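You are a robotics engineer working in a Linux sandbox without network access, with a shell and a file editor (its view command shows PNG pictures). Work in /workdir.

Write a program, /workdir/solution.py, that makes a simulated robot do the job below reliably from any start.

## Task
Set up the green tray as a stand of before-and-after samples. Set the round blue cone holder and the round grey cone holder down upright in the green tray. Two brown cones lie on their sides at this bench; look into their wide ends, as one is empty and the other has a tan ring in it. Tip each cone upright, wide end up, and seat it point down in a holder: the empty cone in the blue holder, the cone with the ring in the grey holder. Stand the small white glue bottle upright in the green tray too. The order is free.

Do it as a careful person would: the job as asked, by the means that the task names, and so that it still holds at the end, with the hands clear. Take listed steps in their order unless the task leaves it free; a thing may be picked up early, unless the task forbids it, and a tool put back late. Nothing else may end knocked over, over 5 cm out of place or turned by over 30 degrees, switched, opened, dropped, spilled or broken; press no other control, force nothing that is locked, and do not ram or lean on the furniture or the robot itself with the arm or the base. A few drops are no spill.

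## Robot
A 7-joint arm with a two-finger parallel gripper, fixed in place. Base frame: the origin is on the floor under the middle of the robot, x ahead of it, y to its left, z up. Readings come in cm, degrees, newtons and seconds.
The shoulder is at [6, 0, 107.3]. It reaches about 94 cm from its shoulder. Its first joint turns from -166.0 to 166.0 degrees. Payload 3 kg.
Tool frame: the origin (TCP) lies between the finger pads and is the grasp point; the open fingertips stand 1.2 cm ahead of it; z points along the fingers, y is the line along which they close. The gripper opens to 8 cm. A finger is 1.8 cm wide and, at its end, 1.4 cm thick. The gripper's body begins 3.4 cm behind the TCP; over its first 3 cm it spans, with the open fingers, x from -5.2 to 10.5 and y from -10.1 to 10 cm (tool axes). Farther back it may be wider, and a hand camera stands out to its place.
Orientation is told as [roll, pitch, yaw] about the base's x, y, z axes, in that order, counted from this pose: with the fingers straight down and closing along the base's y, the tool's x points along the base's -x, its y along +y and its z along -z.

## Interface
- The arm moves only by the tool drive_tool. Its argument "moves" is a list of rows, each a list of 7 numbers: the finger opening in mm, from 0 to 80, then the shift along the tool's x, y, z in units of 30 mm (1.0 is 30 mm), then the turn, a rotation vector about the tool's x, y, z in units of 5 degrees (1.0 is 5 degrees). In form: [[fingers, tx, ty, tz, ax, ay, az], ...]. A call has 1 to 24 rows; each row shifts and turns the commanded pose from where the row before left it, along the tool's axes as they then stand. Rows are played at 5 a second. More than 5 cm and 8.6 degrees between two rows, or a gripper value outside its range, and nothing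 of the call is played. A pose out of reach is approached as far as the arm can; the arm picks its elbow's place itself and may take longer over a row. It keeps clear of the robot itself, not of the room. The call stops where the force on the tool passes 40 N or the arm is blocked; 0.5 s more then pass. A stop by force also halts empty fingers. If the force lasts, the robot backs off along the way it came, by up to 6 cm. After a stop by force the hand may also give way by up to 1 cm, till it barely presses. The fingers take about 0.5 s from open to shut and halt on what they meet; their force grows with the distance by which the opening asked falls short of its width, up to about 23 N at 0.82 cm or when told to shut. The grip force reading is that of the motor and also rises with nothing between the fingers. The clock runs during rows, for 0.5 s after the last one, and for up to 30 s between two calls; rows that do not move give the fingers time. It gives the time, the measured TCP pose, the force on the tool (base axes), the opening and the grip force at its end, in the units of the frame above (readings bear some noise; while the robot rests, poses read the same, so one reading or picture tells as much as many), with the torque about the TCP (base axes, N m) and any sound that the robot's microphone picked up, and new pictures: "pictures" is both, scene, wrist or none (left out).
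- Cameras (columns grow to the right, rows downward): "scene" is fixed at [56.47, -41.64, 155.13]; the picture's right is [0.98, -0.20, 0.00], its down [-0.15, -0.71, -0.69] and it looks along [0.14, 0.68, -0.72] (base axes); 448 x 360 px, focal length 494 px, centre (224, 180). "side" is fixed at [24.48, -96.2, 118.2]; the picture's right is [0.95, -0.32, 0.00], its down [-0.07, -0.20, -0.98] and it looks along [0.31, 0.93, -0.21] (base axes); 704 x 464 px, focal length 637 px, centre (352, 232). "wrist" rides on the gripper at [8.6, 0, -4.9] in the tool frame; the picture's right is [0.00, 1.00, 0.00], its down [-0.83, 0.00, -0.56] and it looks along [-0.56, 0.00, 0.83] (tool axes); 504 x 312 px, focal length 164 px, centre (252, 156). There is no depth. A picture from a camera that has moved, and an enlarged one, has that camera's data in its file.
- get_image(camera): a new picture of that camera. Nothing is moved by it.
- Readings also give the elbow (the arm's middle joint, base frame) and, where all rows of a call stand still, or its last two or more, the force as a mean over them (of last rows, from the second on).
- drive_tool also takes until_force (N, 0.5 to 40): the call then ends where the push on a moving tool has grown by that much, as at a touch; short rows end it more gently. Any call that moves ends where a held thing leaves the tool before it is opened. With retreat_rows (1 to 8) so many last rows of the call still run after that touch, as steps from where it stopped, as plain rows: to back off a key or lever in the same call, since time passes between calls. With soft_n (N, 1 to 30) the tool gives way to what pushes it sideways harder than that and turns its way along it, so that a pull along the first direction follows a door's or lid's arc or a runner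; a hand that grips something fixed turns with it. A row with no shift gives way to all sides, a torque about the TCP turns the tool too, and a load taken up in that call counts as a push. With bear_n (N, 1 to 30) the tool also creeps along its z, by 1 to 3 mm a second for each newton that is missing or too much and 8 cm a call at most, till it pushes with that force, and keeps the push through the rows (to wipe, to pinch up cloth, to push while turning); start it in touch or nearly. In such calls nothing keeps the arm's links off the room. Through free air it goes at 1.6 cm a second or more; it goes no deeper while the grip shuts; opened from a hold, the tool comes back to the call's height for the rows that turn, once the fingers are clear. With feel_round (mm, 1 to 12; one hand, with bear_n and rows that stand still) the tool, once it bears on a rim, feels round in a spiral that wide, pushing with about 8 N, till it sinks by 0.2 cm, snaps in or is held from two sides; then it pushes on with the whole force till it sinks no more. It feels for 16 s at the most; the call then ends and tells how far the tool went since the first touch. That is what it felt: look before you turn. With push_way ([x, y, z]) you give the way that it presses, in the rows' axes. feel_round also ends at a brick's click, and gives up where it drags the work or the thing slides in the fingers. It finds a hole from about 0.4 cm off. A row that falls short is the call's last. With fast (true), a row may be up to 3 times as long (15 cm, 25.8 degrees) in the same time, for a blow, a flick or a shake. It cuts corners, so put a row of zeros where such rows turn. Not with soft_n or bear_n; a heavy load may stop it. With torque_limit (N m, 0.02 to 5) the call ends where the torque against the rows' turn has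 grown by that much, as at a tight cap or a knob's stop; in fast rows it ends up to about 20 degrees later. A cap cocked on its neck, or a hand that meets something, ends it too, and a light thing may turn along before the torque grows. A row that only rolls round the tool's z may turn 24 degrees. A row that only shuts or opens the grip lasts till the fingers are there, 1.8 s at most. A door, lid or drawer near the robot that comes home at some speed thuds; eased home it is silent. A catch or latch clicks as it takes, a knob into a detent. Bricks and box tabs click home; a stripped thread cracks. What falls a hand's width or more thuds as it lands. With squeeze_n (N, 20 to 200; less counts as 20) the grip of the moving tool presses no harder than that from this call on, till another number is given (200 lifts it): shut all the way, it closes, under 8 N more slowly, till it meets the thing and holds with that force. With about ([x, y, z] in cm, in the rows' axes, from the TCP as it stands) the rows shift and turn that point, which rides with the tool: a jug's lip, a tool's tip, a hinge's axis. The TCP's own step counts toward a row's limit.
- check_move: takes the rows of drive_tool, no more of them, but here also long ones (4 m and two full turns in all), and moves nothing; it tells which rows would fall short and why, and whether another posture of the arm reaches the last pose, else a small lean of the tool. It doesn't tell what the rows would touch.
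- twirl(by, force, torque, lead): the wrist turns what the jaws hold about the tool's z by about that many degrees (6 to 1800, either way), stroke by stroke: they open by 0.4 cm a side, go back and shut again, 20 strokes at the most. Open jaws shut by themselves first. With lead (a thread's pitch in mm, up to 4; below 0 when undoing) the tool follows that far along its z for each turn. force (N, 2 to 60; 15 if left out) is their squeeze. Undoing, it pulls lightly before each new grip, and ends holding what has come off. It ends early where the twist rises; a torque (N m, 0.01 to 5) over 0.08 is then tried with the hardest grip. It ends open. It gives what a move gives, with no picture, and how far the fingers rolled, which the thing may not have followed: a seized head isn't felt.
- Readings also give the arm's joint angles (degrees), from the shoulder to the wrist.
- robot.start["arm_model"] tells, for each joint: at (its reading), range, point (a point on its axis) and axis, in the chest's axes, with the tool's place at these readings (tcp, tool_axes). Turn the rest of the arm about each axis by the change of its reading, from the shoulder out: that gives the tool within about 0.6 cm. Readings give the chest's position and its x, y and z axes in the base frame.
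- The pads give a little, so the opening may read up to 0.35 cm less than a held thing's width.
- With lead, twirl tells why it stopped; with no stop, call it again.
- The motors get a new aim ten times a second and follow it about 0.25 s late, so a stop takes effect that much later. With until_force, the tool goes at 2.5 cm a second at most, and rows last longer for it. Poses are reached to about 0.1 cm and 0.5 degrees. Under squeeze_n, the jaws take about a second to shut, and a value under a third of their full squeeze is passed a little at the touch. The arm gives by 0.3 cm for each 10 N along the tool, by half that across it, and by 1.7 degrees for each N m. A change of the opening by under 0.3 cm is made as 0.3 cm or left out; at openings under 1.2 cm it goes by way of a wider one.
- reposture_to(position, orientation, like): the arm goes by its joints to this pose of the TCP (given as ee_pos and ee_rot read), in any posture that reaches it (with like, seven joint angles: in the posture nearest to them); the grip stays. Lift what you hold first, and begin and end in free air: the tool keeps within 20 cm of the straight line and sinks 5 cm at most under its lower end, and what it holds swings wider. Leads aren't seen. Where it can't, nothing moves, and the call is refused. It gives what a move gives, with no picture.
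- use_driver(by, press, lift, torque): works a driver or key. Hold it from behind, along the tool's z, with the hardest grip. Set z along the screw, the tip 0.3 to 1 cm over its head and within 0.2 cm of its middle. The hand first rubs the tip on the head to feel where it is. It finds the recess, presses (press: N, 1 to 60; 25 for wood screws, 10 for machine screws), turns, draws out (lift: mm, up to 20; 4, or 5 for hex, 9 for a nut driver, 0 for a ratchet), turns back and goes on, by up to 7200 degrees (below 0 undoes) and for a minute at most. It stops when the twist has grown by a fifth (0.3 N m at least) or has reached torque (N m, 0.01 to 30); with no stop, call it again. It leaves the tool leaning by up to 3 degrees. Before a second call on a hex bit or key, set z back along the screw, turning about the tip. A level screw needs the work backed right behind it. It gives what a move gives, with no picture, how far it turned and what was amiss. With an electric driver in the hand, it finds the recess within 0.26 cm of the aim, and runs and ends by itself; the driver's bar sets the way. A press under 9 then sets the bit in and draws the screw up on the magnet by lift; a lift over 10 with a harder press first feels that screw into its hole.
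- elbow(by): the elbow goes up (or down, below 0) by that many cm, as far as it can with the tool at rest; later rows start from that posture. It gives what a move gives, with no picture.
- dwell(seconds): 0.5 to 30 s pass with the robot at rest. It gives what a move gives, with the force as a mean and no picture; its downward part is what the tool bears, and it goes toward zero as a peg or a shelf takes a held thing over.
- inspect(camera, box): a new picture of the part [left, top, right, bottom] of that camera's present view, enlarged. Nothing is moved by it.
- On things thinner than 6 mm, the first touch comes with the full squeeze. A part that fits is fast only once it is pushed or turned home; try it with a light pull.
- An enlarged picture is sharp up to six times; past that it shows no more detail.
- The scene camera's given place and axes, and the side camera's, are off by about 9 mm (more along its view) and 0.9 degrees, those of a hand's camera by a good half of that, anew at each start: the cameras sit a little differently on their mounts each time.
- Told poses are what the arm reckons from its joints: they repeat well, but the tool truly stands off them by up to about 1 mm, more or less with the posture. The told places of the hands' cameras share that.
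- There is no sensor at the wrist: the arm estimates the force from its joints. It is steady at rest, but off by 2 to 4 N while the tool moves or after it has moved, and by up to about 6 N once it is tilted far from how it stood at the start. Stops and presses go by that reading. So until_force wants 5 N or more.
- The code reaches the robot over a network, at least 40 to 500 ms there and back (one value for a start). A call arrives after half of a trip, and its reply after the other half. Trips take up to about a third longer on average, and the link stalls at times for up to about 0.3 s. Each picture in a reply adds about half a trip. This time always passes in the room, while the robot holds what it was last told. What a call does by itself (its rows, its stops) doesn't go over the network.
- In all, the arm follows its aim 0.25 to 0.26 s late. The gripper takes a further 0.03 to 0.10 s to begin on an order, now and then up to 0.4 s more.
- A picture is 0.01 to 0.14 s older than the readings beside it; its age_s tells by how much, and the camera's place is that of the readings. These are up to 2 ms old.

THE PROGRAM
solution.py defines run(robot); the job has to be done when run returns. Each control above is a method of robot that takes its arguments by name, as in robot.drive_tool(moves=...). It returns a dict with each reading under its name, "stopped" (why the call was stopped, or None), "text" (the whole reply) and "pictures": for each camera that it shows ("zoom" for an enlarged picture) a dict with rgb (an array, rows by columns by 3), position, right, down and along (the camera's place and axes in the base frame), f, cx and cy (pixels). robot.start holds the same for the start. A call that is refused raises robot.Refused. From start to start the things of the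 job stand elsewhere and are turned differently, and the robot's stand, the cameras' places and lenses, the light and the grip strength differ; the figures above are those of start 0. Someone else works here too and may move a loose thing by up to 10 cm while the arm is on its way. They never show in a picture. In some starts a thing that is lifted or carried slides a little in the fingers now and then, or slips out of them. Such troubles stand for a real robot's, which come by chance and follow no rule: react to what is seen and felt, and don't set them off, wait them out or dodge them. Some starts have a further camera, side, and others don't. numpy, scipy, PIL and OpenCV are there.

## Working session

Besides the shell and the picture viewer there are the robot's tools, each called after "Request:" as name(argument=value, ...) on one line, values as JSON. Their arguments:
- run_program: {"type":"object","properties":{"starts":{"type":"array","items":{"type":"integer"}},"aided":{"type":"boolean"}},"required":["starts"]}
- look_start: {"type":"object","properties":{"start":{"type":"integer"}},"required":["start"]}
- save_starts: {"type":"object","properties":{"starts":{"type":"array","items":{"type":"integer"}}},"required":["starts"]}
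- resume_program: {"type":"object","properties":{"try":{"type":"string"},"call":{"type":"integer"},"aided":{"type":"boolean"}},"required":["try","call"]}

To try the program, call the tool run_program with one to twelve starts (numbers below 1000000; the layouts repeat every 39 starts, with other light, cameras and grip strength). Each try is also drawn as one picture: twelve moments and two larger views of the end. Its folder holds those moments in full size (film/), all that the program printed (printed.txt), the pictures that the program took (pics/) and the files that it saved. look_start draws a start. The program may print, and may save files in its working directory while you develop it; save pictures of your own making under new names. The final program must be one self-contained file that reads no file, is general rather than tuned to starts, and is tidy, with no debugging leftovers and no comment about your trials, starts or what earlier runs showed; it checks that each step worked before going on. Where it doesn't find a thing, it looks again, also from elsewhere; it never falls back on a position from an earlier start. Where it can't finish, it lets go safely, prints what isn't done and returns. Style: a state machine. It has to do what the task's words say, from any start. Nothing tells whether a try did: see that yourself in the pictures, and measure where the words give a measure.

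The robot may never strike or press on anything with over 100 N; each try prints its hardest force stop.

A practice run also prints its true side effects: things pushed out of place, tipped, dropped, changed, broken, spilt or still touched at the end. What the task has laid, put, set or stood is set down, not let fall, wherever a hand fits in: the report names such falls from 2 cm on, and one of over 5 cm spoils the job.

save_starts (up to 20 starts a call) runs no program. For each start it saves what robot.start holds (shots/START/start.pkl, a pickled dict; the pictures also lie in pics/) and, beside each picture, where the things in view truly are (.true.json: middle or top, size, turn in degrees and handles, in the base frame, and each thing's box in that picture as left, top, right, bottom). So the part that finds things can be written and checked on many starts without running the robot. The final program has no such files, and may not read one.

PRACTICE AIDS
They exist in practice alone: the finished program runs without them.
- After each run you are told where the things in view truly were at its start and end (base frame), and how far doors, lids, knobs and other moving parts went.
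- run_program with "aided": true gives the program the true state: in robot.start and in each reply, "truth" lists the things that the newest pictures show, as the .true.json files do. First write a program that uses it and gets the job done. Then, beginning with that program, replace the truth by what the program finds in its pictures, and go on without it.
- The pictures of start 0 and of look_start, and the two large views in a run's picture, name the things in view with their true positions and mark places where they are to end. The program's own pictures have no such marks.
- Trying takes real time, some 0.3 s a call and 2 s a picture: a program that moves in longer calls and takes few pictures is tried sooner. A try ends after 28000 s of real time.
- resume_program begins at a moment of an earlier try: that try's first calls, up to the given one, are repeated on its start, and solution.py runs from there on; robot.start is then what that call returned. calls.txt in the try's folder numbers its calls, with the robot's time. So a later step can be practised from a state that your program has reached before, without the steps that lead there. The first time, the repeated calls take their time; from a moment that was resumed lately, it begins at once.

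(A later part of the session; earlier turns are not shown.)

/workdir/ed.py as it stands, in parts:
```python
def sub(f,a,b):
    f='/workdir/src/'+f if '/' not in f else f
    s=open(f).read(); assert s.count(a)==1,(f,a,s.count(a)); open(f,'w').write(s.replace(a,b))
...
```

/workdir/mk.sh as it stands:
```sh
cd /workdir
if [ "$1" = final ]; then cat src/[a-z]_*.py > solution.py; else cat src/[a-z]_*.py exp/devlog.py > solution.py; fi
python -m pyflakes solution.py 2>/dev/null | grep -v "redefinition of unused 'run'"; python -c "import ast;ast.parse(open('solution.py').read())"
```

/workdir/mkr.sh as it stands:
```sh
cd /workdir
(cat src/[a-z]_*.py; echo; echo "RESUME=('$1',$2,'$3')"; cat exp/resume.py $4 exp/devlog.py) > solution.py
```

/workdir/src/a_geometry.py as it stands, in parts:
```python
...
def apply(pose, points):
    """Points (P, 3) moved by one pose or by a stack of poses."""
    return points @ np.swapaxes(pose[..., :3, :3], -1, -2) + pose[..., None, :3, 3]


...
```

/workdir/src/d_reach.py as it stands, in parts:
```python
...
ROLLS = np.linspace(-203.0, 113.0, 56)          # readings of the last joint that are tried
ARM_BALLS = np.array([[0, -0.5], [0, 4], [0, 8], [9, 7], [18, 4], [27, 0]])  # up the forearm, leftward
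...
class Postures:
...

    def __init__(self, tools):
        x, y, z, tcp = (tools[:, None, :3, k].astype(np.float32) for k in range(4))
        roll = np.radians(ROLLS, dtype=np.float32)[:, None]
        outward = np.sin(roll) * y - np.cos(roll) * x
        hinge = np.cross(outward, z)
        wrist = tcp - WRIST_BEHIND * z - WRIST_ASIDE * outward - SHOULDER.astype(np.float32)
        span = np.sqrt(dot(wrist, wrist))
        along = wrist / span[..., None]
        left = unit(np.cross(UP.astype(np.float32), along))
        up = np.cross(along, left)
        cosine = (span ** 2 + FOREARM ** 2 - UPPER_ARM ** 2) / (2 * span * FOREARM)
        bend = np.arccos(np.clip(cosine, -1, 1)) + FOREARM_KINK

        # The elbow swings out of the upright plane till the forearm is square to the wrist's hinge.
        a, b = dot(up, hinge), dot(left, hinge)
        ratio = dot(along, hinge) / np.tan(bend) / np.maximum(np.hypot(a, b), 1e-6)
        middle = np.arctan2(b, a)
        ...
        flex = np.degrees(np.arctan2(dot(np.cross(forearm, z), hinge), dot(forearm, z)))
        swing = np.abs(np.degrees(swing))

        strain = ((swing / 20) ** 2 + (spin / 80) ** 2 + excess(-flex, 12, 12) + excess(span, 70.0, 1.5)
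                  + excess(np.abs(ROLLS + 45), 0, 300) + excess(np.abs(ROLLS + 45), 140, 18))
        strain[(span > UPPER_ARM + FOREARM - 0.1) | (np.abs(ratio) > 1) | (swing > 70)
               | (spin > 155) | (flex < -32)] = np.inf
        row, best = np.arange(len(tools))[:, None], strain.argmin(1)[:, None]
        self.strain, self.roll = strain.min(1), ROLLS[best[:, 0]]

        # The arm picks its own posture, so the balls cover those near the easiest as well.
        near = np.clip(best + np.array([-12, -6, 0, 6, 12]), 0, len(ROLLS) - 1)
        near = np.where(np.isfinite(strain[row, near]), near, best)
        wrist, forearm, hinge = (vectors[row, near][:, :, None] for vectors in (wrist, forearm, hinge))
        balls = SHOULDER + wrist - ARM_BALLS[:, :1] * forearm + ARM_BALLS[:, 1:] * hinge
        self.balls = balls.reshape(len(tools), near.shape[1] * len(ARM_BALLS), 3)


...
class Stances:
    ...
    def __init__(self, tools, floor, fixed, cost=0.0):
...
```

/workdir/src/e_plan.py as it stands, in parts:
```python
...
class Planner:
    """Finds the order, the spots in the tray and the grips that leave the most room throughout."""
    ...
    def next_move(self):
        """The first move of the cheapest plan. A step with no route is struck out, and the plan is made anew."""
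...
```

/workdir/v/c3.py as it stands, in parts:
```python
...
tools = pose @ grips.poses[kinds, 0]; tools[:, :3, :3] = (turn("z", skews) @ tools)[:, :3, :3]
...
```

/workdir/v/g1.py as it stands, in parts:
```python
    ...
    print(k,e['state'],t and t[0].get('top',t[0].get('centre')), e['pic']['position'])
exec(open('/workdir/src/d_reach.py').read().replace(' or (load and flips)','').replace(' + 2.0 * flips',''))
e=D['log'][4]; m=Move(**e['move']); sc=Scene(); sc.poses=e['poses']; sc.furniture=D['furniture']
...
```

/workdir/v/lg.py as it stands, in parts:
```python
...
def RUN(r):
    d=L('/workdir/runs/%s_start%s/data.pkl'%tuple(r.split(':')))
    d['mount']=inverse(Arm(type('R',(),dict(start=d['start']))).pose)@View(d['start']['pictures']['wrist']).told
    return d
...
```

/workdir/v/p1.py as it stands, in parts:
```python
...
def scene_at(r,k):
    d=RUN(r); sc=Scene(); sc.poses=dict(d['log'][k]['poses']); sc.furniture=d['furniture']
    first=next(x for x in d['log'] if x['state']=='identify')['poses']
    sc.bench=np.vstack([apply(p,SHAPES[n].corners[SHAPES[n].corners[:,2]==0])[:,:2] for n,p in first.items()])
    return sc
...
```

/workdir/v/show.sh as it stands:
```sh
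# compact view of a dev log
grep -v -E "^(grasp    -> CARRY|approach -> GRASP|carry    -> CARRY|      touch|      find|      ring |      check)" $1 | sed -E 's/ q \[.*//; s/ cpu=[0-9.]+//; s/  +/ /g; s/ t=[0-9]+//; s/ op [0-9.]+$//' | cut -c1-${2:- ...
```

```bash
cd /workdir && cat src/a_geometry.py src/g_eyes.py
```

```text
"""Set up the green tray as a stand of before-and-after samples.

The hand camera finds the tray, the holders, the cones and the glue bottle by fitting
their known shapes to its pictures. A planner then picks, for one thing at a time, a grip
and a place that the arm can reach without touching anything else; a holder that stands
out of reach is first drawn nearer with the point of its cone. A state machine carries each
step out, checks it by touch and by sight, and plans anew from what it sees.

Lengths are in cm, angles in degrees, and poses are 4 x 4 matrices in the base frame.
"""
import copy
import itertools
from collections import Counter
from dataclasses import dataclass, replace
from enum import Enum
from functools import cache, cached_property, reduce

import cv2
import numpy as np
from scipy import ndimage
from scipy.optimize import least_squares
from scipy.spatial import ConvexHull, KDTree
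from scipy.spatial.transform import Rotation

BENCH_Z = 75.0
TRAY_FLOOR = 0.4                        # thickness of the tray's floor
TRAY_INNER = np.array([11.3, 13.8])     # half sides of the tray's floor
TRAY_OUTER = np.array([13.0, 15.5])     # half sides of the tray's rim
TRAY_HEIGHT = 5.0
HOLDER_HEIGHT = 5.2
BAG_HEIGHT = 16.0
CONE_LENGTH = 9.9
CONE_SLOPE = 19.0                       # between a cone's axis and its flats
CONE_SEAT = 0.45                        # height of a seated cone's point over the holder's foot
PAD_MIDDLE = 0.28                       # the pads' middle lies this far ahead of the TCP
FULL_OPENING = 8.0
HOVER = 11.0                            # the hand comes in and leaves this far along its fingers
HORIZON = 3.0                           # clearances beyond this count as ample
UP = np.array([0.0, 0.0, 1.0])


def remembered(method):
    """Keeps a method's results in its object's memory, so that they are freed along with the object."""
    def look_up(self, *arguments):
        results = self.memory.setdefault(method.__name__, {})
        if arguments not in results:
            results[arguments] = method(self, *arguments)
        return results[arguments]

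    return look_up


# ---------------------------------------------------------------- poses

def shift(x=0.0, y=0.0, z=0.0):
    """Translations; the arguments may be arrays."""
    xyz = np.stack(np.broadcast_arrays(x, y, z), -1)
    pose = np.tile(np.eye(4), xyz.shape[:-1] + (1, 1))
    pose[..., :3, 3] = xyz
    return pose


def twist(rotvec):
    """Rotations by vectors in degrees."""
    rotvec = np.asarray(rotvec, float)
    pose = shift(np.zeros(rotvec.shape[:-1]))
    matrix = Rotation.from_rotvec(rotvec.reshape(-1, 3), degrees=True).as_matrix()
    pose[..., :3, :3] = matrix.reshape(rotvec.shape[:-1] + (3, 3))
    return pose


def turn(axis, angle):
    """Rotations about the axis 'x', 'y' or 'z'; the angle may be an array."""
    return twist(np.multiply.outer(angle, np.eye(3)["xyz".index(axis)]))


def inverse(pose):
    return np.linalg.inv(pose)


def apply(pose, points):
    """Points (P, 3) moved by one pose or by a stack of poses."""
    return points @ np.swapaxes(pose[..., :3, :3], -1, -2) + pose[..., None, :3, 3]


def unit(vectors):
    return vectors / np.maximum(np.linalg.norm(vectors, axis=-1, keepdims=True), 1e-9)


def dot(a, b):
    return np.sum(a * b, -1)


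def heading(vector):
    return np.degrees(np.arctan2(vector[..., 1], vector[..., 0]))


def wrap(angle, middle=0.0):
    return (angle - middle + 180.0) % 360.0 - 180.0 + middle


def lean(pose):
    """Angle between a pose's z axis and the vertical."""
    return np.degrees(np.arccos(np.clip(pose[..., 2, 2], -1.0, 1.0)))


def difference(a, b):
    """Distance and angle between two poses."""
    angle = np.degrees(Rotation.from_matrix(a[:3, :3].T @ b[:3, :3]).magnitude())
    return np.linalg.norm(a[:3, 3] - b[:3, 3]), angle


def grid(*axes):
    """All combinations of the given values, as one array for each axis."""
    return [a.ravel() for a in np.meshgrid(*axes, indexing="ij")]


FINGERS_DOWN = turn("y", 180.0)


# ---------------------------------------------------------------- shapes

def oval(half_x, z, half_y=None, corners=24):
    angle = np.linspace(0.0, 2 * np.pi, corners, endpoint=False)
    return np.column_stack([half_x * np.cos(angle), (half_y or half_x) * np.sin(angle),
                            np.full(corners, z)])


def box(xs, ys, zs):
    return np.column_stack(grid(xs, ys, zs)).astype(float)


def rounded_rectangle(half, radius, z):
    points = oval(radius, z) @ turn("z", 7.5)[:3, :3]
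    points[:, :2] += np.sign(points[:, :2]) * (half - radius)
    return points


def surface_points(triangles, spacing):
    """Points spread over triangles, about one for each cell of the given spacing."""
    points = []
    for a, b, c in triangles:
        count = int(2 * max(np.linalg.norm(b - a), np.linalg.norm(c - a)) / spacing) + 2
        u, v = grid(*[np.linspace(0.0, 1.0, count)] * 2)
        points.append((a + np.outer(u, b - a) + np.outer(v, c - a))[u + v < 1.001])
    points = np.vstack([np.vstack(triangles)] + points)
    return points[np.unique((points / spacing).round(), axis=0, return_index=True)[1]]


class Shape:
    """A union of convex parts, each given by its corners.

    The parts give the outline in a picture. Creases are level loops that show as edges from
    above. Solids, where given, stand in for the parts when clearances are worked out.
    """
    CELL = 0.25

    def __init__(self, parts, creases=(), solids=None):
        self.parts, self.creases = parts, creases
        self.solids = solids or parts
        self.corners = np.vstack(parts)
        self.middle = (self.corners.min(0) + self.corners.max(0)) / 2
        self.radius = np.linalg.norm(self.corners - self.middle, axis=1).max()
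        self.origin = self.corners.min(0) - HORIZON

    @cached_property
    def points(self):
        return surface_points([t for s in self.solids for t in s[ConvexHull(s).simplices]], 0.8)

    @cached_property
    def planes(self):
        return [np.unique(ConvexHull(s).equations.round(4), axis=0).astype(np.float32) for s in self.solids]

    @cached_property
    def field(self):
        """The distance from the shape on a grid round it, erring low near edges."""
        x, y, z = np.ix_(*[np.arange(low, high + HORIZON + self.CELL, self.CELL, dtype=np.float32)
                           for low, high in zip(self.origin, self.corners.max(0))])
        field = np.float32(HORIZON)
        for planes in self.planes:
            heights = (a * x + b * y + (c * z + d) for a, b, c, d in planes)
            field = np.minimum(field, reduce(np.maximum, heights))
        return field

    def gaps(self, poses, points):
        """The least distance from the shape, at each pose, to any of the points."""
        to_cells = (shift(*(0.5 - self.origin / self.CELL))
                    @ np.diag([1 / self.CELL] * 3 + [1.0]) @ inverse(poses)).astype(np.float32)
        points = np.column_stack([points, np.ones(len(points))]).astype(np.float32).T
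        last = np.array(self.field.shape, np.float32)[:, None] - 1
        gaps = np.full(len(poses), HORIZON)
        for first in range(0, len(poses) if points.size else 0, 64):
            cells = np.clip(to_cells[first:first + 64, :3] @ points, 0, last).astype(np.int32)
            gaps[first:first + 64] = self.field[cells[:, 0], cells[:, 1], cells[:, 2]].min(1)
        return gaps

    def hides(self, pose, eye, points, margin=0.2):
        """Whether the shape stands between an eye and each point."""
        local = apply(inverse(pose), np.vstack([eye, points]))
        hidden = np.zeros(len(points), bool)
        for planes in self.planes:
            slope = (local[1:] - local[0]) @ planes[:, :3].T + 1e-9
            crossing = (margin - planes[:, :3] @ local[0] - planes[:, 3]) / slope
            enters = np.where(slope < 0, crossing, 0.0).max(1, initial=0.0)
            hidden |= enters < np.where(slope > 0, crossing, 1.0).min(1, initial=1.0)
        return hidden

    def middle_at(self, pose):
        return apply(pose, self.middle[None])[0]

    def lowest(self, poses):
        return apply(poses, self.corners)[..., 2].min(-1)


def solid(*corner_sets):
    return np.vstack(corner_sets)


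def tray_walls():
    walls = []
    for (along, across), side in itertools.product([(0, 1), (1, 0)], (-1, 1)):
        low = box([side * TRAY_INNER[across]], [-TRAY_INNER[along], TRAY_INNER[along]], [TRAY_FLOOR])
        high = box(side * (TRAY_OUTER[across] - np.array([0.0, 0.9])),
                   [-TRAY_OUTER[along], TRAY_OUTER[along]], [TRAY_HEIGHT])
        walls.append(solid(low, high)[:, [across, along, 2]])
    return walls


TRAY = Shape([solid(rounded_rectangle(TRAY_INNER + 0.4, 1.6, 0.0),
                    rounded_rectangle(TRAY_OUTER, 2.0, TRAY_HEIGHT - 0.3),
                    rounded_rectangle(TRAY_OUTER, 2.0, TRAY_HEIGHT))], solids=tray_walls())
HOLDER = Shape([solid(oval(4.0, 0.0), oval(4.0, 0.65), oval(2.85, 1.1)),
                solid(oval(2.85, 1.1), oval(2.77, HOLDER_HEIGHT))],
               creases=[oval(2.15, HOLDER_HEIGHT, corners=6), oval(2.75, HOLDER_HEIGHT)])
CONE = Shape([solid(oval(0.17, 0.0, corners=6), oval(4.05, CONE_LENGTH, corners=6))])
BOTTLE = Shape([solid(oval(1.55, 0.0, 1.0), oval(1.7, 0.2, 1.15), oval(1.7, 4.4, 1.15),
                      oval(1.45, 5.4, 1.0), oval(0.65, 6.25, 0.6)),
                solid(oval(0.77, 6.3), oval(0.77, 7.2), oval(0.38, 7.5)),
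                solid(oval(0.38, 7.5, corners=12), oval(0.12, 10.8, corners=12))])


def fingertip(opening, side):
    ys = side * (opening / 2 + np.array([0.0, 1.4]))
    return solid(box([-0.9, 0.9], ys, [-0.65, 0.9]), box([-0.6, 0.6], ys, [1.2]))


def finger_shank(opening, side):
    return solid(box([-0.9, 0.9], side * (opening / 2 + np.array([0.6, 1.5])), [-0.65]),
                 box([-1.05, 1.05], side * (opening / 2 + np.array([0.9, 2.65])), [-2.3, -3.4]))


def fingers(opening):
    return [part(opening, side) for part in (fingertip, finger_shank) for side in (-1, 1)]


HAND_BODY = Shape([
    solid(box([-1.9, 1.9], [-9.7, 9.7], [-3.4]), box([-2.3, 2.3], [-10.3, 10.3], [-4.6]),
          box([-3.1, 3.1], [-10.1, 10.1], [-10.8])),                                      # palm
    box([-5.3, -2.0], [-1.7, 1.7], [-4.2, -8.2]),                                         # counterweight
    box([7.4, 11.2], [-1.4, 1.4], [-4.6, -8.2]),                                          # camera
    solid(box([2.5], [-0.6, 0.6], [-8.6, -9.9]), box([8.5], [-0.6, 0.6], [-6.4, -7.7])),  # its rod
    solid(oval(4.6, -10.5, corners=12), oval(4.6, -15.5, corners=12),
          box([-2.8, 2.8], [-9.3], [-10.5, -15.5])),                                      # last link
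    solid(oval(4.6, -15.5, corners=12), oval(4.6, -29.0, corners=12))])                   # last joint
HAND = Shape(HAND_BODY.parts + fingers(FULL_OPENING))
HAND_ON_ITS_WAY_IN = Shape([solid(part, part - HOVER * UP) for part in HAND.parts])


# ---------------------------------------------------------------- the hand camera

Sight = Enum("Sight", "SAME MOVED HIDDEN GONE")
CONVINCING = {TRAY: 0.5, HOLDER: 0.58, CONE: 0.66, BOTTLE: 0.55}    # outline support that counts as found
UNUSUAL = 0.08                                                      # more is asked of a disturbed thing
LOOKALIKE_TURNS = {TRAY: [0.0], HOLDER: [0.0, 20.0, -20.0], CONE: [0.0], BOTTLE: [0.0, 36.0, -36.0, 72.0, -72.0]}
MIDDLE_PART = np.array([0.18, 0.083, 0.82, 0.724])                  # of the picture, clear of the fingers


def tiles_round(point, reach):
    tiles = bench_grid(6.0, BENCH_Z).reshape(-1, 3)
    return tiles[(np.linalg.norm((tiles - point)[:, :2], axis=1) < reach) & (np.abs(polar(tiles)[0] - 72) < 31)]


WHOLE_BENCH = tiles_round(SHOULDER, np.inf)


class Eyes:
    """Takes the hand camera's pictures and keeps the scene in step with them."""

    def __init__(self, robot, arm, scene):
        self.robot, self.arm, self.scene = robot, arm, scene
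        self.mount = inverse(arm.pose) @ View(robot.start["pictures"]["wrist"]).told
        self.error = np.zeros(6)        # of the camera's told place on the hand
        self.cast = np.zeros(3)         # of its colours
        self.hunches = {}               # where each thing seemed to be in the last search for it

    def look(self, enlarged=False):
        pictures = [self.robot.get_image(camera="wrist")["pictures"]["wrist"]]
        if enlarged:
            part = (MIDDLE_PART * np.tile(pictures[0]["rgb"].shape[1::-1], 2)).round().astype(int).tolist()
            pictures.append(self.robot.inspect(camera="wrist", box=part)["pictures"]["zoom"])
        views = [View(picture, self.mount, self.arm.opening) for picture in pictures]
        for view in views:
            view.camera = view.told @ small_motion(self.error)
            view.take_off(self.cast)
        return views

    def balance(self, views, bench):
        """Measure the colour cast at points that are mostly bare bench, and take it off the pictures."""
        cast = np.median(np.vstack([view.colours_at(bench) for view in views]), axis=0) - BARE_BENCH
        self.cast += cast
        for view in views:
            view.take_off(cast)

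    def calibrate(self, views, spans):
        self.error, poses = calibrate(views, self.scene.things(), self.error, spans)
        self.scene.poses.update(zip(list(self.scene.poses), poses))

    def calibrate_on_tray(self, views):
        """Calibrate from several guesses of the tray's place, since its parallel edges are easily confused."""
        results = []
        for guess in self.scene.poses["green tray"] @ shift(*grid(*[[-1.3, -0.4, 0.4, 1.3]] * 2)):
            error, (tray,) = calibrate(views, [(TRAY, guess)], self.error, (2.0, 1.2, 0.6, 0.3))
            results.append((refine(TRAY, tray, views, (), IN_PLACE, spans=(0.25,)).support, error, tray))
        _, self.error, self.scene.poses["green tray"] = max(results, key=lambda result: result[0])
        self.calibrate(views, (0.3,))

    def find(self, name, views, tiles, doubt=0.0, disturbed=False):
        """Search the tiles for a thing, and note its pose if it is there beyond the doubt. A disturbed
        thing may have toppled or be leaning; a cone may also lie on top of something, or have been
        pushed aside in its holder."""
        scene, shape, holder = self.scene, SHAPES[name], SEATS.get(name)
        others = scene.things(name)
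        sharp = sum(view.frames(view.project(tiles)) & (view.scale(tiles) > 2.4) for view in views)
        tiles = tiles[sharp >= len(views) / 3.5]

        def matches(rests, blockers=others, tiles=tiles, **fitting):
            return search(shape, COLOURS[name], rests, views, tiles, scene.floor, blockers, **fitting)

        unusual = matches(TOPPLED[shape]) if disturbed else []
        seats = [scene.poses[holder]] if holder in scene.poses else []
        if disturbed and holder:
            by_tray = tiles[np.linalg.norm(tiles - scene.middle("green tray"), axis=1) < 24.0]
            unusual += [fit for rests in PERCHED for fit in matches(rests, others, by_tray, **ASKEW)]
            seats += [scene.at_rest(holder, fit.pose) for fit in matches(SEATED, scene.things(name, holder))[:1]]
        fits = matches(AS_FOUND[shape]) + [replace(fit, support=fit.support - UNUSUAL) for fit in unusual]
        for seat in seats:
            blockers = [*scene.things(name, holder), (HOLDER, seat)]
            seated = refine(CONE, seat @ shift(z=CONE_SEAT), views, blockers, IN_SEAT)
            if seated.share > 0.5:
                fits.append(replace(seated, support=self.support(name, seated, views)))
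        fits.sort(key=lambda fit: -fit.support)
        self.hunches[name] = [fit.pose[:3, 3] for fit in fits if fit.support > 0.3]
        if fits and disturbed and len(views) > 1:
            leaning = refine(shape, fits[0].pose, views, others, **ASKEW)
            sunk = scene.headroom(name, leaning.pose) < -0.4
            if not sunk and fits[0].support + 0.15 < leaning.support < 2.5 * fits[0].support:
                fits[0] = replace(leaning, support=leaning.support - UNUSUAL)
        if not fits or fits[0].support < CONVINCING[shape] + doubt:
            return False
        scene.poses[name] = fits[0].pose
        if holder and lean(fits[0].pose) < 7 and not scene.is_done(name):
            scene.poses[holder] = scene.at_rest(holder, fits[0].pose)
        return True

    def track(self, name, views, closely=False):
        """Check that a thing is where it was. If it is looked at closely, its pose is measured
        anew, and it is searched for round there if need be."""
        scene, shape = self.scene, SHAPES[name]
        pose, middle, others = scene.poses[name], scene.middle(name), scene.things(name)
        if min(np.linalg.norm(view.camera[:3, 3] - middle) for view in views) > 40.0:
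            return Sight.HIDDEN
        unmoved = refine(shape, pose, views, others, IN_PLACE, spans=(0.35, 0.25))
        if unmoved.share < (0.25 if closely or shape is TRAY else 0.6):
            return Sight.HIDDEN
        if not closely and self.support(name, unmoved, views) > CONVINCING[shape] - 0.25:
            return Sight.SAME
        freedom = IN_SEAT if shape is CONE and lean(pose) < 30 else ON_BENCH
        starts = pose @ turn("z", LOOKALIKE_TURNS[shape] if lean(pose) < 30 else [0.0])
        fits = [refine(shape, start, views, others, freedom) for start in starts]
        best = max(fits + [replace(unmoved, support=unmoved.support - 0.03)], key=lambda fit: fit.support)
        if self.support(name, best, views) > CONVINCING[shape] - 0.1:
            scene.poses[name] = best.pose if closely else pose
        elif shape is TRAY or not closely or not self.find(name, views, tiles_round(middle, 14.0), doubt=0.08):
            return Sight.GONE
        if not closely and np.linalg.norm(shape.middle_at(best.pose) - middle) > 1.5:
            return Sight.GONE
        return Sight.MOVED if np.linalg.norm(scene.middle(name) - middle) > 1.0 else Sight.SAME

    def support(self, name, fit, views):
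        share = colour_share(SHAPES[name], COLOURS[name], fit.pose, views, self.scene.things(name))
        return fit.support * min(1.0, 0.4 + 2.0 * share)

    def grip_now(self, name, grip, views):
        """The grip as the pictures show it, if the thing has slid in the fingers."""
        shape, tool, others = SHAPES[name], views[0].tool, self.scene.things(name)
        unmoved, slid = 0.0, []
        for spin in turn("z", LOOKALIKE_TURNS[shape]):
            start = tool @ inverse(grip) @ spin
            fit = refine(shape, start, views, others, 0.1 * IN_FINGERS[shape], tool, (0.35, 0.25))
            unmoved = max(unmoved, fit.support)
            fit = refine(shape, start, views, others, IN_FINGERS[shape], tool, (1.2, 0.7, 0.35, 0.2))
            slid.append(replace(fit, pose=fit.pose @ inverse(spin)))
        fit = max(slid, key=lambda fit: fit.support)
        return inverse(fit.pose) @ tool if fit.support > max(CONVINCING[shape] - 0.1, unmoved + 0.1) else grip

    def ring_evidence(self, name, views):
        """How light and how little red a cone's mouth is, or None if it doesn't show.
        It is above zero for the tan ring and below zero for the dark brown inside."""
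        view, pose = views[0], self.scene.poses[name]
        mouth = apply(pose, oval(2.1, CONE_LENGTH - 0.2))
        colours = view.colours_at(mouth, self.scene.things(name))
        if len(colours) < 0.7 * len(mouth) or unit(view.camera[:3, 3] - mouth.mean(0)) @ pose[:3, 2] < 0.5:
            return None
        brightness, redness, _ = np.median(colours, axis=0)
        return brightness - 2.0 * redness - 2.2
```

```bash
cd /workdir && cat > /tmp/e1.py <<'EOF'
from ed import *
sub('a_geometry.py', '''        return apply(poses, self.corners)[..., 2].min(-1)
''', '''        return reduce(np.minimum, (poses[..., 2, :3] @ corner for corner in self.corners)) + poses[..., 2, 3]
''')
sub('d_reach.py', '''    def __init__(self, tools):
        x, y, z, tcp = (tools[:, None, :3, k].astype(np.float32) for k in range(4))
''', '''    def __init__(self, tools):
        batches = map(self.solve, np.array_split(tools, len(tools) // 1000 + 1))
        self.strain, self.roll, self.balls = map(np.concatenate, zip(*batches))

    @staticmethod
    def solve(tools):
        """The strain, the last joint's reading, and balls that cover the wrist and the forearm."""
        x, y, z, tcp = (tools[:, None, :3, k].astype(np.float32) for k in range(4))
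''')
sub('d_reach.py', '''        self.strain, self.roll = strain.min(1), ROLLS[best[:, 0]]

''', '''
''')
sub('d_reach.py', '''        self.balls = balls.reshape(len(tools), near.shape[1] * len(ARM_BALLS), 3)
''', '''        return strain.min(1), ROLLS[best[:, 0]], balls.reshape(len(tools), near.shape[1] * len(ARM_BALLS), 3)
''')
EOF
python /tmp/e1.py 2>&1 || PYTHONPATH=. python /tmp/e1.py; bash mk.sh; cat v/c3.py; cat v/p9.py
```

```text
from p1 import *
r='040:350'; sc=scene_at(r,len(RUN(r)['log'])-7); name='glue bottle'
pose=sc.poses[name]; points=sc.points(name); print(polar(sc.middle(name)),wrap(heading(pose[:3,2])-polar(pose[:3,3])[1]),KDTree(sc.furniture).query(apply(pose,BOTTLE.points))[0].min())
grips=lying_grips(); kinds, skews = grid(np.arange(len(grips.poses)), [0.0, 20.0, -20.0, 40.0, -40.0])
tools = pose @ grips.poses[kinds, 0]; tools[:, :3, :3] = (turn("z", skews) @ tools)[:, :3, :3]
po=Postures(tools); g=HAND_ON_ITS_WAY_IN.gaps(tools,points); own=HAND_ON_ITS_WAY_IN.gaps(tools,apply(pose,BOTTLE.points)); low=HAND.lowest(tools)-75; ag=arm_gaps(po.balls,points)
ok=np.flatnonzero((po.strain<6)&(low>0.25)&(own>0.5)); print(len(ok))
for k in ok[np.argsort(-g[ok])][:6]: print(desc(tools[k]),'skew',skews[k],'g %.1f a %.1f'%(g[k],ag[k]))
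ims=[]
for k in (29,30):
    v=VIEW(r,k); im=cv2.resize(v.rgb[:,:,::-1],None,fx=1.5,fy=1.5); f=sc.furniture; f=f[(f[:,2]<76)&(np.linalg.norm(f-pose[:3,3],axis=1)<30)]
    for p in v.project(f): cv2.circle(im,tuple((p*1.5).astype(int)),2,(0,0,255),-1)
    ims.append(im)
cv2.imwrite('a.png',np.hstack(ims))
from p1 import *
import time
rng=np.random.default_rng(int(sys.argv[1])); res=[]
for r in sys.argv[2:]:
    d=RUN(r); k=next(k for k,x in enumerate(d['log']) if x['state']=='approach' and x['move']['name']=='glue bottle')
    for i in range(5):
        sc=scene_at(r,k); o=sc.poses['glue bottle'][:3,3]; t=sc.middle('green tray')
        while True:
            f=rng.uniform(0,1.05)*(i>=3); p=o+(t-o)*f+rng.normal(0,4,3); p[2]=sc.floor(p[None])[0]
            pose=shift(*p)@resting(BOTTLE,90.0,rng.uniform(0,360))
            if BOTTLE.gaps(pose[None],sc.points('glue bottle'))[0]>0.2: break
        sc.poses['glue bottle']=pose; it=sc.in_tray(p[None])[0]; t0=time.time(); gap=KDTree(sc.points('glue bottle')).query(p)[0]
        pk=Planner(sc).options['glue bottle'].picks.cost.min(); o,left=play(sc,False)
        print(r,i,'tray' if it else 'bench','r%.0f hd%.0f gap%.0f pick %.1f'%(polar(p)[0],wrap(heading(pose[:3,2])-polar(p)[1]),gap,pk),' '.join(x for x in o if 'glue' in x),'LEFT %s'%left if left else 'ok','%.0fs'%(time.time()-t0),flush=True)
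```

```bash
cd /workdir && export OMP_NUM_THREADS=1 OPENBLAS_NUM_THREADS=1 && cat v/p1.py | head -60; cat > v/m1.py <<'EOF'
from p1 import *
import resource,time
r='040:350'; sc=scene_at(r,len(RUN(r)['log'])-7)
print(resource.getrusage(0).ru_maxrss/1024)
t=time.time(); print(Planner(sc).next_move() is None, time.time()-t)
print(resource.getrusage(0).ru_maxrss/1024)
EOF
cd v && python m1.py
```

```text
from lg import *
from t2 import desc
def scene_at(r,k):
    d=RUN(r); sc=Scene(); sc.poses=dict(d['log'][k]['poses']); sc.furniture=d['furniture']
    first=next(x for x in d['log'] if x['state']=='identify')['poses']
    sc.bench=np.vstack([apply(p,SHAPES[n].corners[SHAPES[n].corners[:,2]==0])[:,:2] for n,p in first.items()])
    return sc
def first_plan(r): return next(k for k,x in enumerate(RUN(r)['log']) if x['state']=='approach')
def play(sc,show=True):
    out=[]
    for k in range(10):
        pl=Planner(sc); m=pl.next_move()
        if m is None: break
        out.append(m.name.split()[0]+'*'*(not m.final))
        if show: print('  %-11s %d cost%6.1f | %s | %s | %s'%(m.name,m.final,pl.least_cost((0,)*len(pl.names)),desc(m.origin@m.grip),desc(m.goal@m.grip),(inverse(sc.poses['green tray'])@m.goal)[:2,3]),pl.struck)
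        sc.poses[m.name]=m.goal; sc.tries[m.name]+=1
        if all(sc.is_done(n) for n in JOBS): break
    return out,[n for n in JOBS if not sc.is_done(n)]
if __name__=='__main__':
    for r in sys.argv[1:]: print(r); print(play(scene_at(r,first_plan(r))))
131.375
True 2.972651958465576
177.4140625
```

```bash
cd /workdir && export OMP_NUM_THREADS=1 OPENBLAS_NUM_THREADS=1 && cd v && /usr/bin/time -v python p9.py 1 040:348 040:349 2>&1 | grep -E "^040|Maximum res"; cd .. && bash mkr.sh 040_start348 43 SEARCH && cat exp/resume.py && sed -n 170,180p runs/040_start348/calls.txt
```

```text
# ======== development: begin from a logged moment
import pickle as _pk
_init = Job.__init__
def _resume(self, robot):
    d = _pk.load(open('/workdir/runs/%s/data.pkl' % RESUME[0], 'rb')); e = d['log'][RESUME[1]]
    start = robot.start
    robot.start = d['start']; _init(self, robot); robot.start = start
    o = robot.dwell(seconds=0.5); self.arm.note(o)
    self.scene.poses = dict(e['poses']); self.scene.furniture = d['furniture']; self.eyes.error = e['error']
    self.move = e['move'] and Move(**e['move']); self.holding = RESUME[2] == 'CARRY'
    if self.holding: self.arm.ordered = 0.0
    first = next(x for x in d['log'] if x['state'] == 'identify')['poses']
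    self.scene.bench = np.vstack([apply(pose, SHAPES[n].corners[SHAPES[n].corners[:, 2] == 0])[:, :2] for n, pose in first.items()])
    b = polar(self.scene.middle("green tray"))[1]
    self.stations = [station(62.0, b - o) for o in (19.0, 38.0, 55.0, -19.0, -38.0)]
Job.__init__ = _resume
Job.survey = lambda self: State[RESUME[2]]
_resume0 = Job.__init__
def _resume1(self, robot):
    _resume0(self, robot)
    d = _pk.load(open('/workdir/runs/%s/data.pkl' % RESUME[0], 'rb'))
    vs = [View(x['pic'], self.eyes.mount) for x in d['log'][:3]]
    b = polar(self.scene.middle("green tray"))[1]
    self.eyes.balance(vs, from_polar(*grid(np.arange(60.0, 90.0, 2.0), b - np.arange(15.0, 32.0)), BENCH_Z)[:, :3, 3])
    if RESUME[2] == 'SEARCH':
        n = self.move.name; self.lost[n] = [self.arm.pose[:3, 3]]; self.scene.fallen.add(n); self.scene.tries[n] += 1; self.scene.poses.pop(n, None)
Job.__init__ = _resume1
170 377.9 s check_move
171 378.3 s check_move
172 381.3 s drive_tool
173 382.8 s drive_tool
174 384.6 s drive_tool
175 386.5 s drive_tool
176 386.9 s check_move
177 389.7 s drive_tool
178 390.1 s get_image
179 390.8 s check_move
180 394.9 s drive_tool
```

```bash
cd /workdir && export OMP_NUM_THREADS=1 OPENBLAS_NUM_THREADS=1 && bash mk.sh && cd v && python p9.py 1 040:348 040:349 2>&1 | tail -12; cd .. && bash mkr.sh 040_start348 43 SEARCH
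```

```text
040:348 0 bench r89 hd-29 gap7 pick inf glue* glue* glue ok 14s
040:348 1 bench r87 hd-135 gap12 pick 11.0 glue* glue ok 6s
040:348 2 bench r85 hd-31 gap8 pick inf glue* glue* glue ok 17s
040:348 3 bench r72 hd71 gap7 pick 6.2 glue* glue* glue ok 13s
040:348 4 bench r84 hd21 gap12 pick inf glue* glue* glue ok 12s
040:349 0 bench r91 hd158 gap8 pick inf  LEFT ['glue bottle'] 9s
040:349 1 bench r89 hd-157 gap10 pick inf glue* glue ok 8s
040:349 2 bench r89 hd-26 gap5 pick inf glue* glue* glue ok 12s
040:349 3 bench r73 hd101 gap6 pick 9.6 glue* glue ok 13s
040:349 4 bench r77 hd-62 gap7 pick 8.1 glue* glue* glue ok 13s
```

Request:
resume_program(try="040_start348", call=175)

```text
start 348: the program ran to its end; ended at 627 s after 118 calls; force stops 0; side effects: none; picture: runs/043_start348/film.png
truly, at the start (base frame, cm): cone holder middle [34.5, 86.4, 77.6], turned -110.0 degrees; green packing tray top [13.0, 66.0, 75.4], turned 0.0 degrees; cone holder middle [33.0, 56.0, 77.6], turned 0.0 degrees; brown cone middle [45.2, 54.6, 76.8], turned 75.0 degrees; blue cone holder top [34.5, 86.4, 75.5], turned -110.0 degrees; finished cone middle [7.6, 58.7, 77.2], turned 175.0 degrees; grey cone holder top [33.0, 56.0, 75.5], turned 0.0 degrees; glue bottle middle [58.2, 68.5, 80.4], turned -16.0 degrees
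truly, at the end (base frame, cm): cone holder middle [12.6, 73.9, 78.0], turned -23.0 degrees; green packing tray top [13.0, 66.0, 75.4], turned 0.0 degrees; cone holder middle [18.3, 59.9, 78.0], turned -38.0 degrees; brown cone middle [12.6, 73.9, 80.8], turned 97.0 degrees; blue cone holder top [12.6, 73.9, 75.9], turned -23.0 degrees; finished cone middle [18.3, 59.9, 80.8], turned -98.0 degrees; grey cone holder top [18.3, 59.9, 75.9], turned -38.0 degrees; glue bottle middle [12.7, 66.2, 80.8], turned 168.0 degrees; green packing tray middle [13.0, 66.0, 77.5], turned 0.0 degrees; black backpack middle [-14.2, 74.6, 82.5], turned 0.0 degrees; tied cable coil middle [4.0, 91.5, 75.8], turned -60.0 degrees; marker pen middle [-2.5, 104.2, 115.4], turned -4.0 degrees; orange box middle [10.0, 105.7, 117.0], turned 6.0 degrees; blue label box middle [19.5, 106.5, 115.9], turned 6.0 degrees; marker pen middle [32.5, 103.8, 115.4], turned 3.0 degrees
The stand of samples is set up.
```

```bash
cd /workdir && bash v/show.sh runs/043_start348/dev.txt | head -60; cat runs/043_start348/printed.txt
```

```text
[('RLIMIT_AS', (-1, -1)), ('RLIMIT_CPU', (-1, -1)), ('RLIMIT_DATA', (-1, -1)), ('RLIMIT_RSS', (-1, -1))]
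survey -> SEARCH pic=0 M127/146 [-0.17 -0.5 -0.57 -0.43 0.33 -0.65] 2660
 green tray [12.91 65.99 77.5 ] 
 blue holder [34.04 71.63 77.6 ] 
 grey holder [18.32 59.82 78. ] 
 empty cone [45.2 54.64 76.75] 
search -> PLAN pic=2
plan -> APPROACH pic=2 M173/173 glue bottle final=0 | r87.2 a63 z77.1 tilt27 to-8 | r76.6 a60 z77.1 tilt27 to-94
carry -> PLACE pic=6 M173/173
place -> PLAN pic=7 M173/173
plan -> APPROACH pic=7 M178/178 glue bottle final=0 | r76.3 a57 z76.6 tilt10 to91 | r64.3 a65 z82.2 tilt80 to40
 slid 0.53 1.0
carry -> PLACE pic=11 M178/178
place -> PLAN pic=12 M178/178
plan -> APPROACH pic=12 M178/178 glue bottle final=1 | r64.4 a65 z79.3 tilt32 to101 | r66.4 a84 z79.7 tilt32 to-120
carry -> PLACE pic=16 M178/178
place -> PLAN pic=17 M178/178
plan -> APPROACH pic=17 M178/178 blue holder final=1 | r76.9 a69 z78.7 tilt0 to-81 | r57.8 a89 z79.1 tilt0 to135
 slid 1.14 0.0
carry -> PLACE pic=22 M178/178
place -> PLAN pic=23 M178/178
plan -> APPROACH pic=23 M178/178 empty cone final=1 | r68.4 a51 z79.4 tilt51 to99 | r73.3 a86 z85.9 tilt24 to-44
 slid 0.88 4.4
carry -> PLACE pic=28 M178/178
place -> PLAN pic=29 M178/178
plan -> REVIEW pic=29 M178/178 
review -> PLAN pic=31
plan -> LEAVE pic=31 M178/178 
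leave -> None pic=31 M178/178 
The stand of samples is set up.
```

View /workdir/runs/043_start348/film.png

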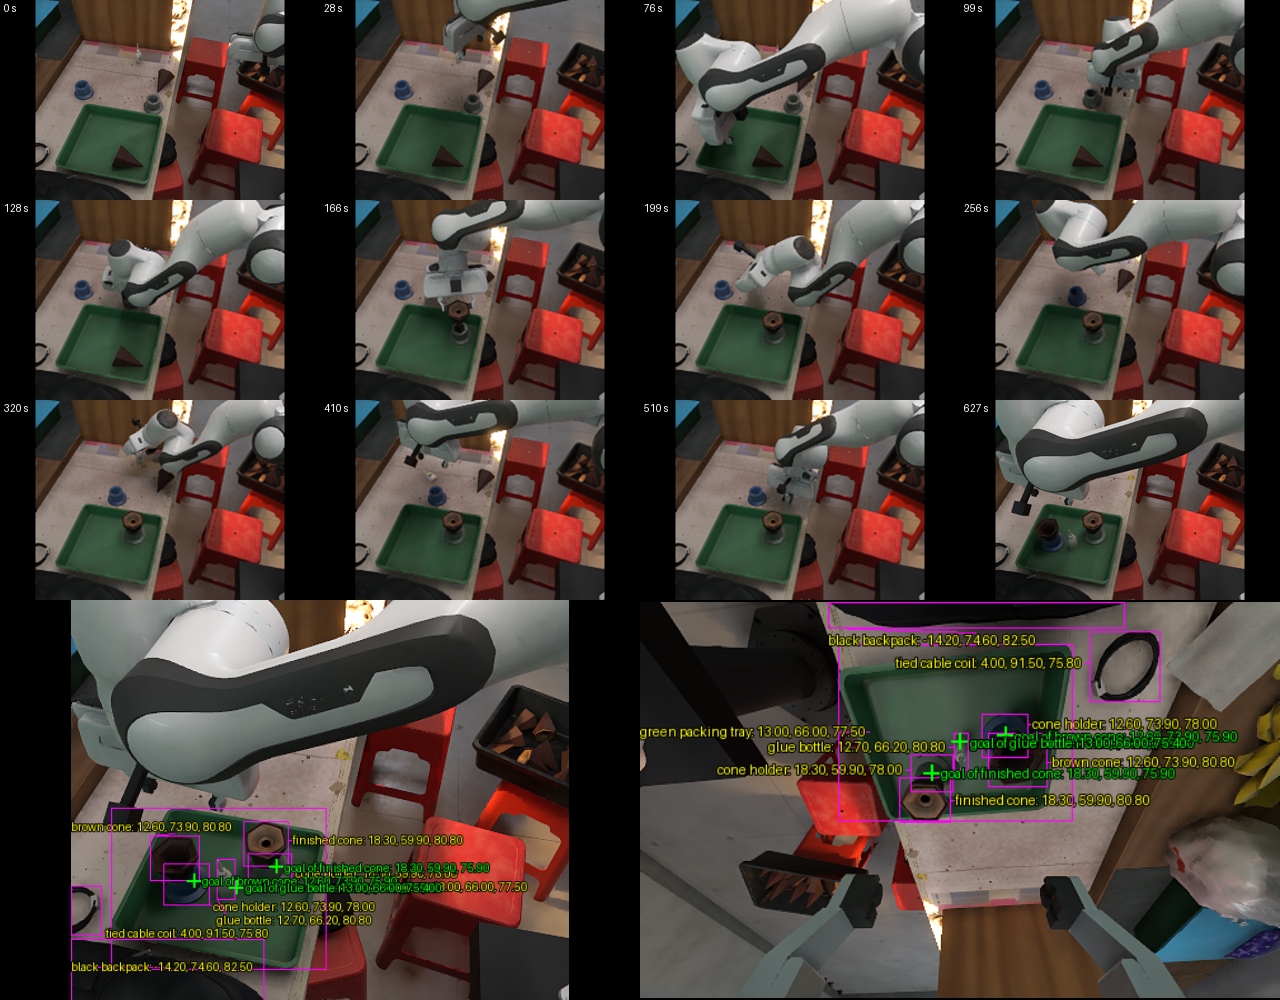

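```bash
cd /workdir && bash mk.sh && awk 'length>114{print FILENAME": "FNR": "length}' src/*.py; rm -rf /tmp/src_044; cp -r src /tmp/src_044
```

```text
(no output)
```

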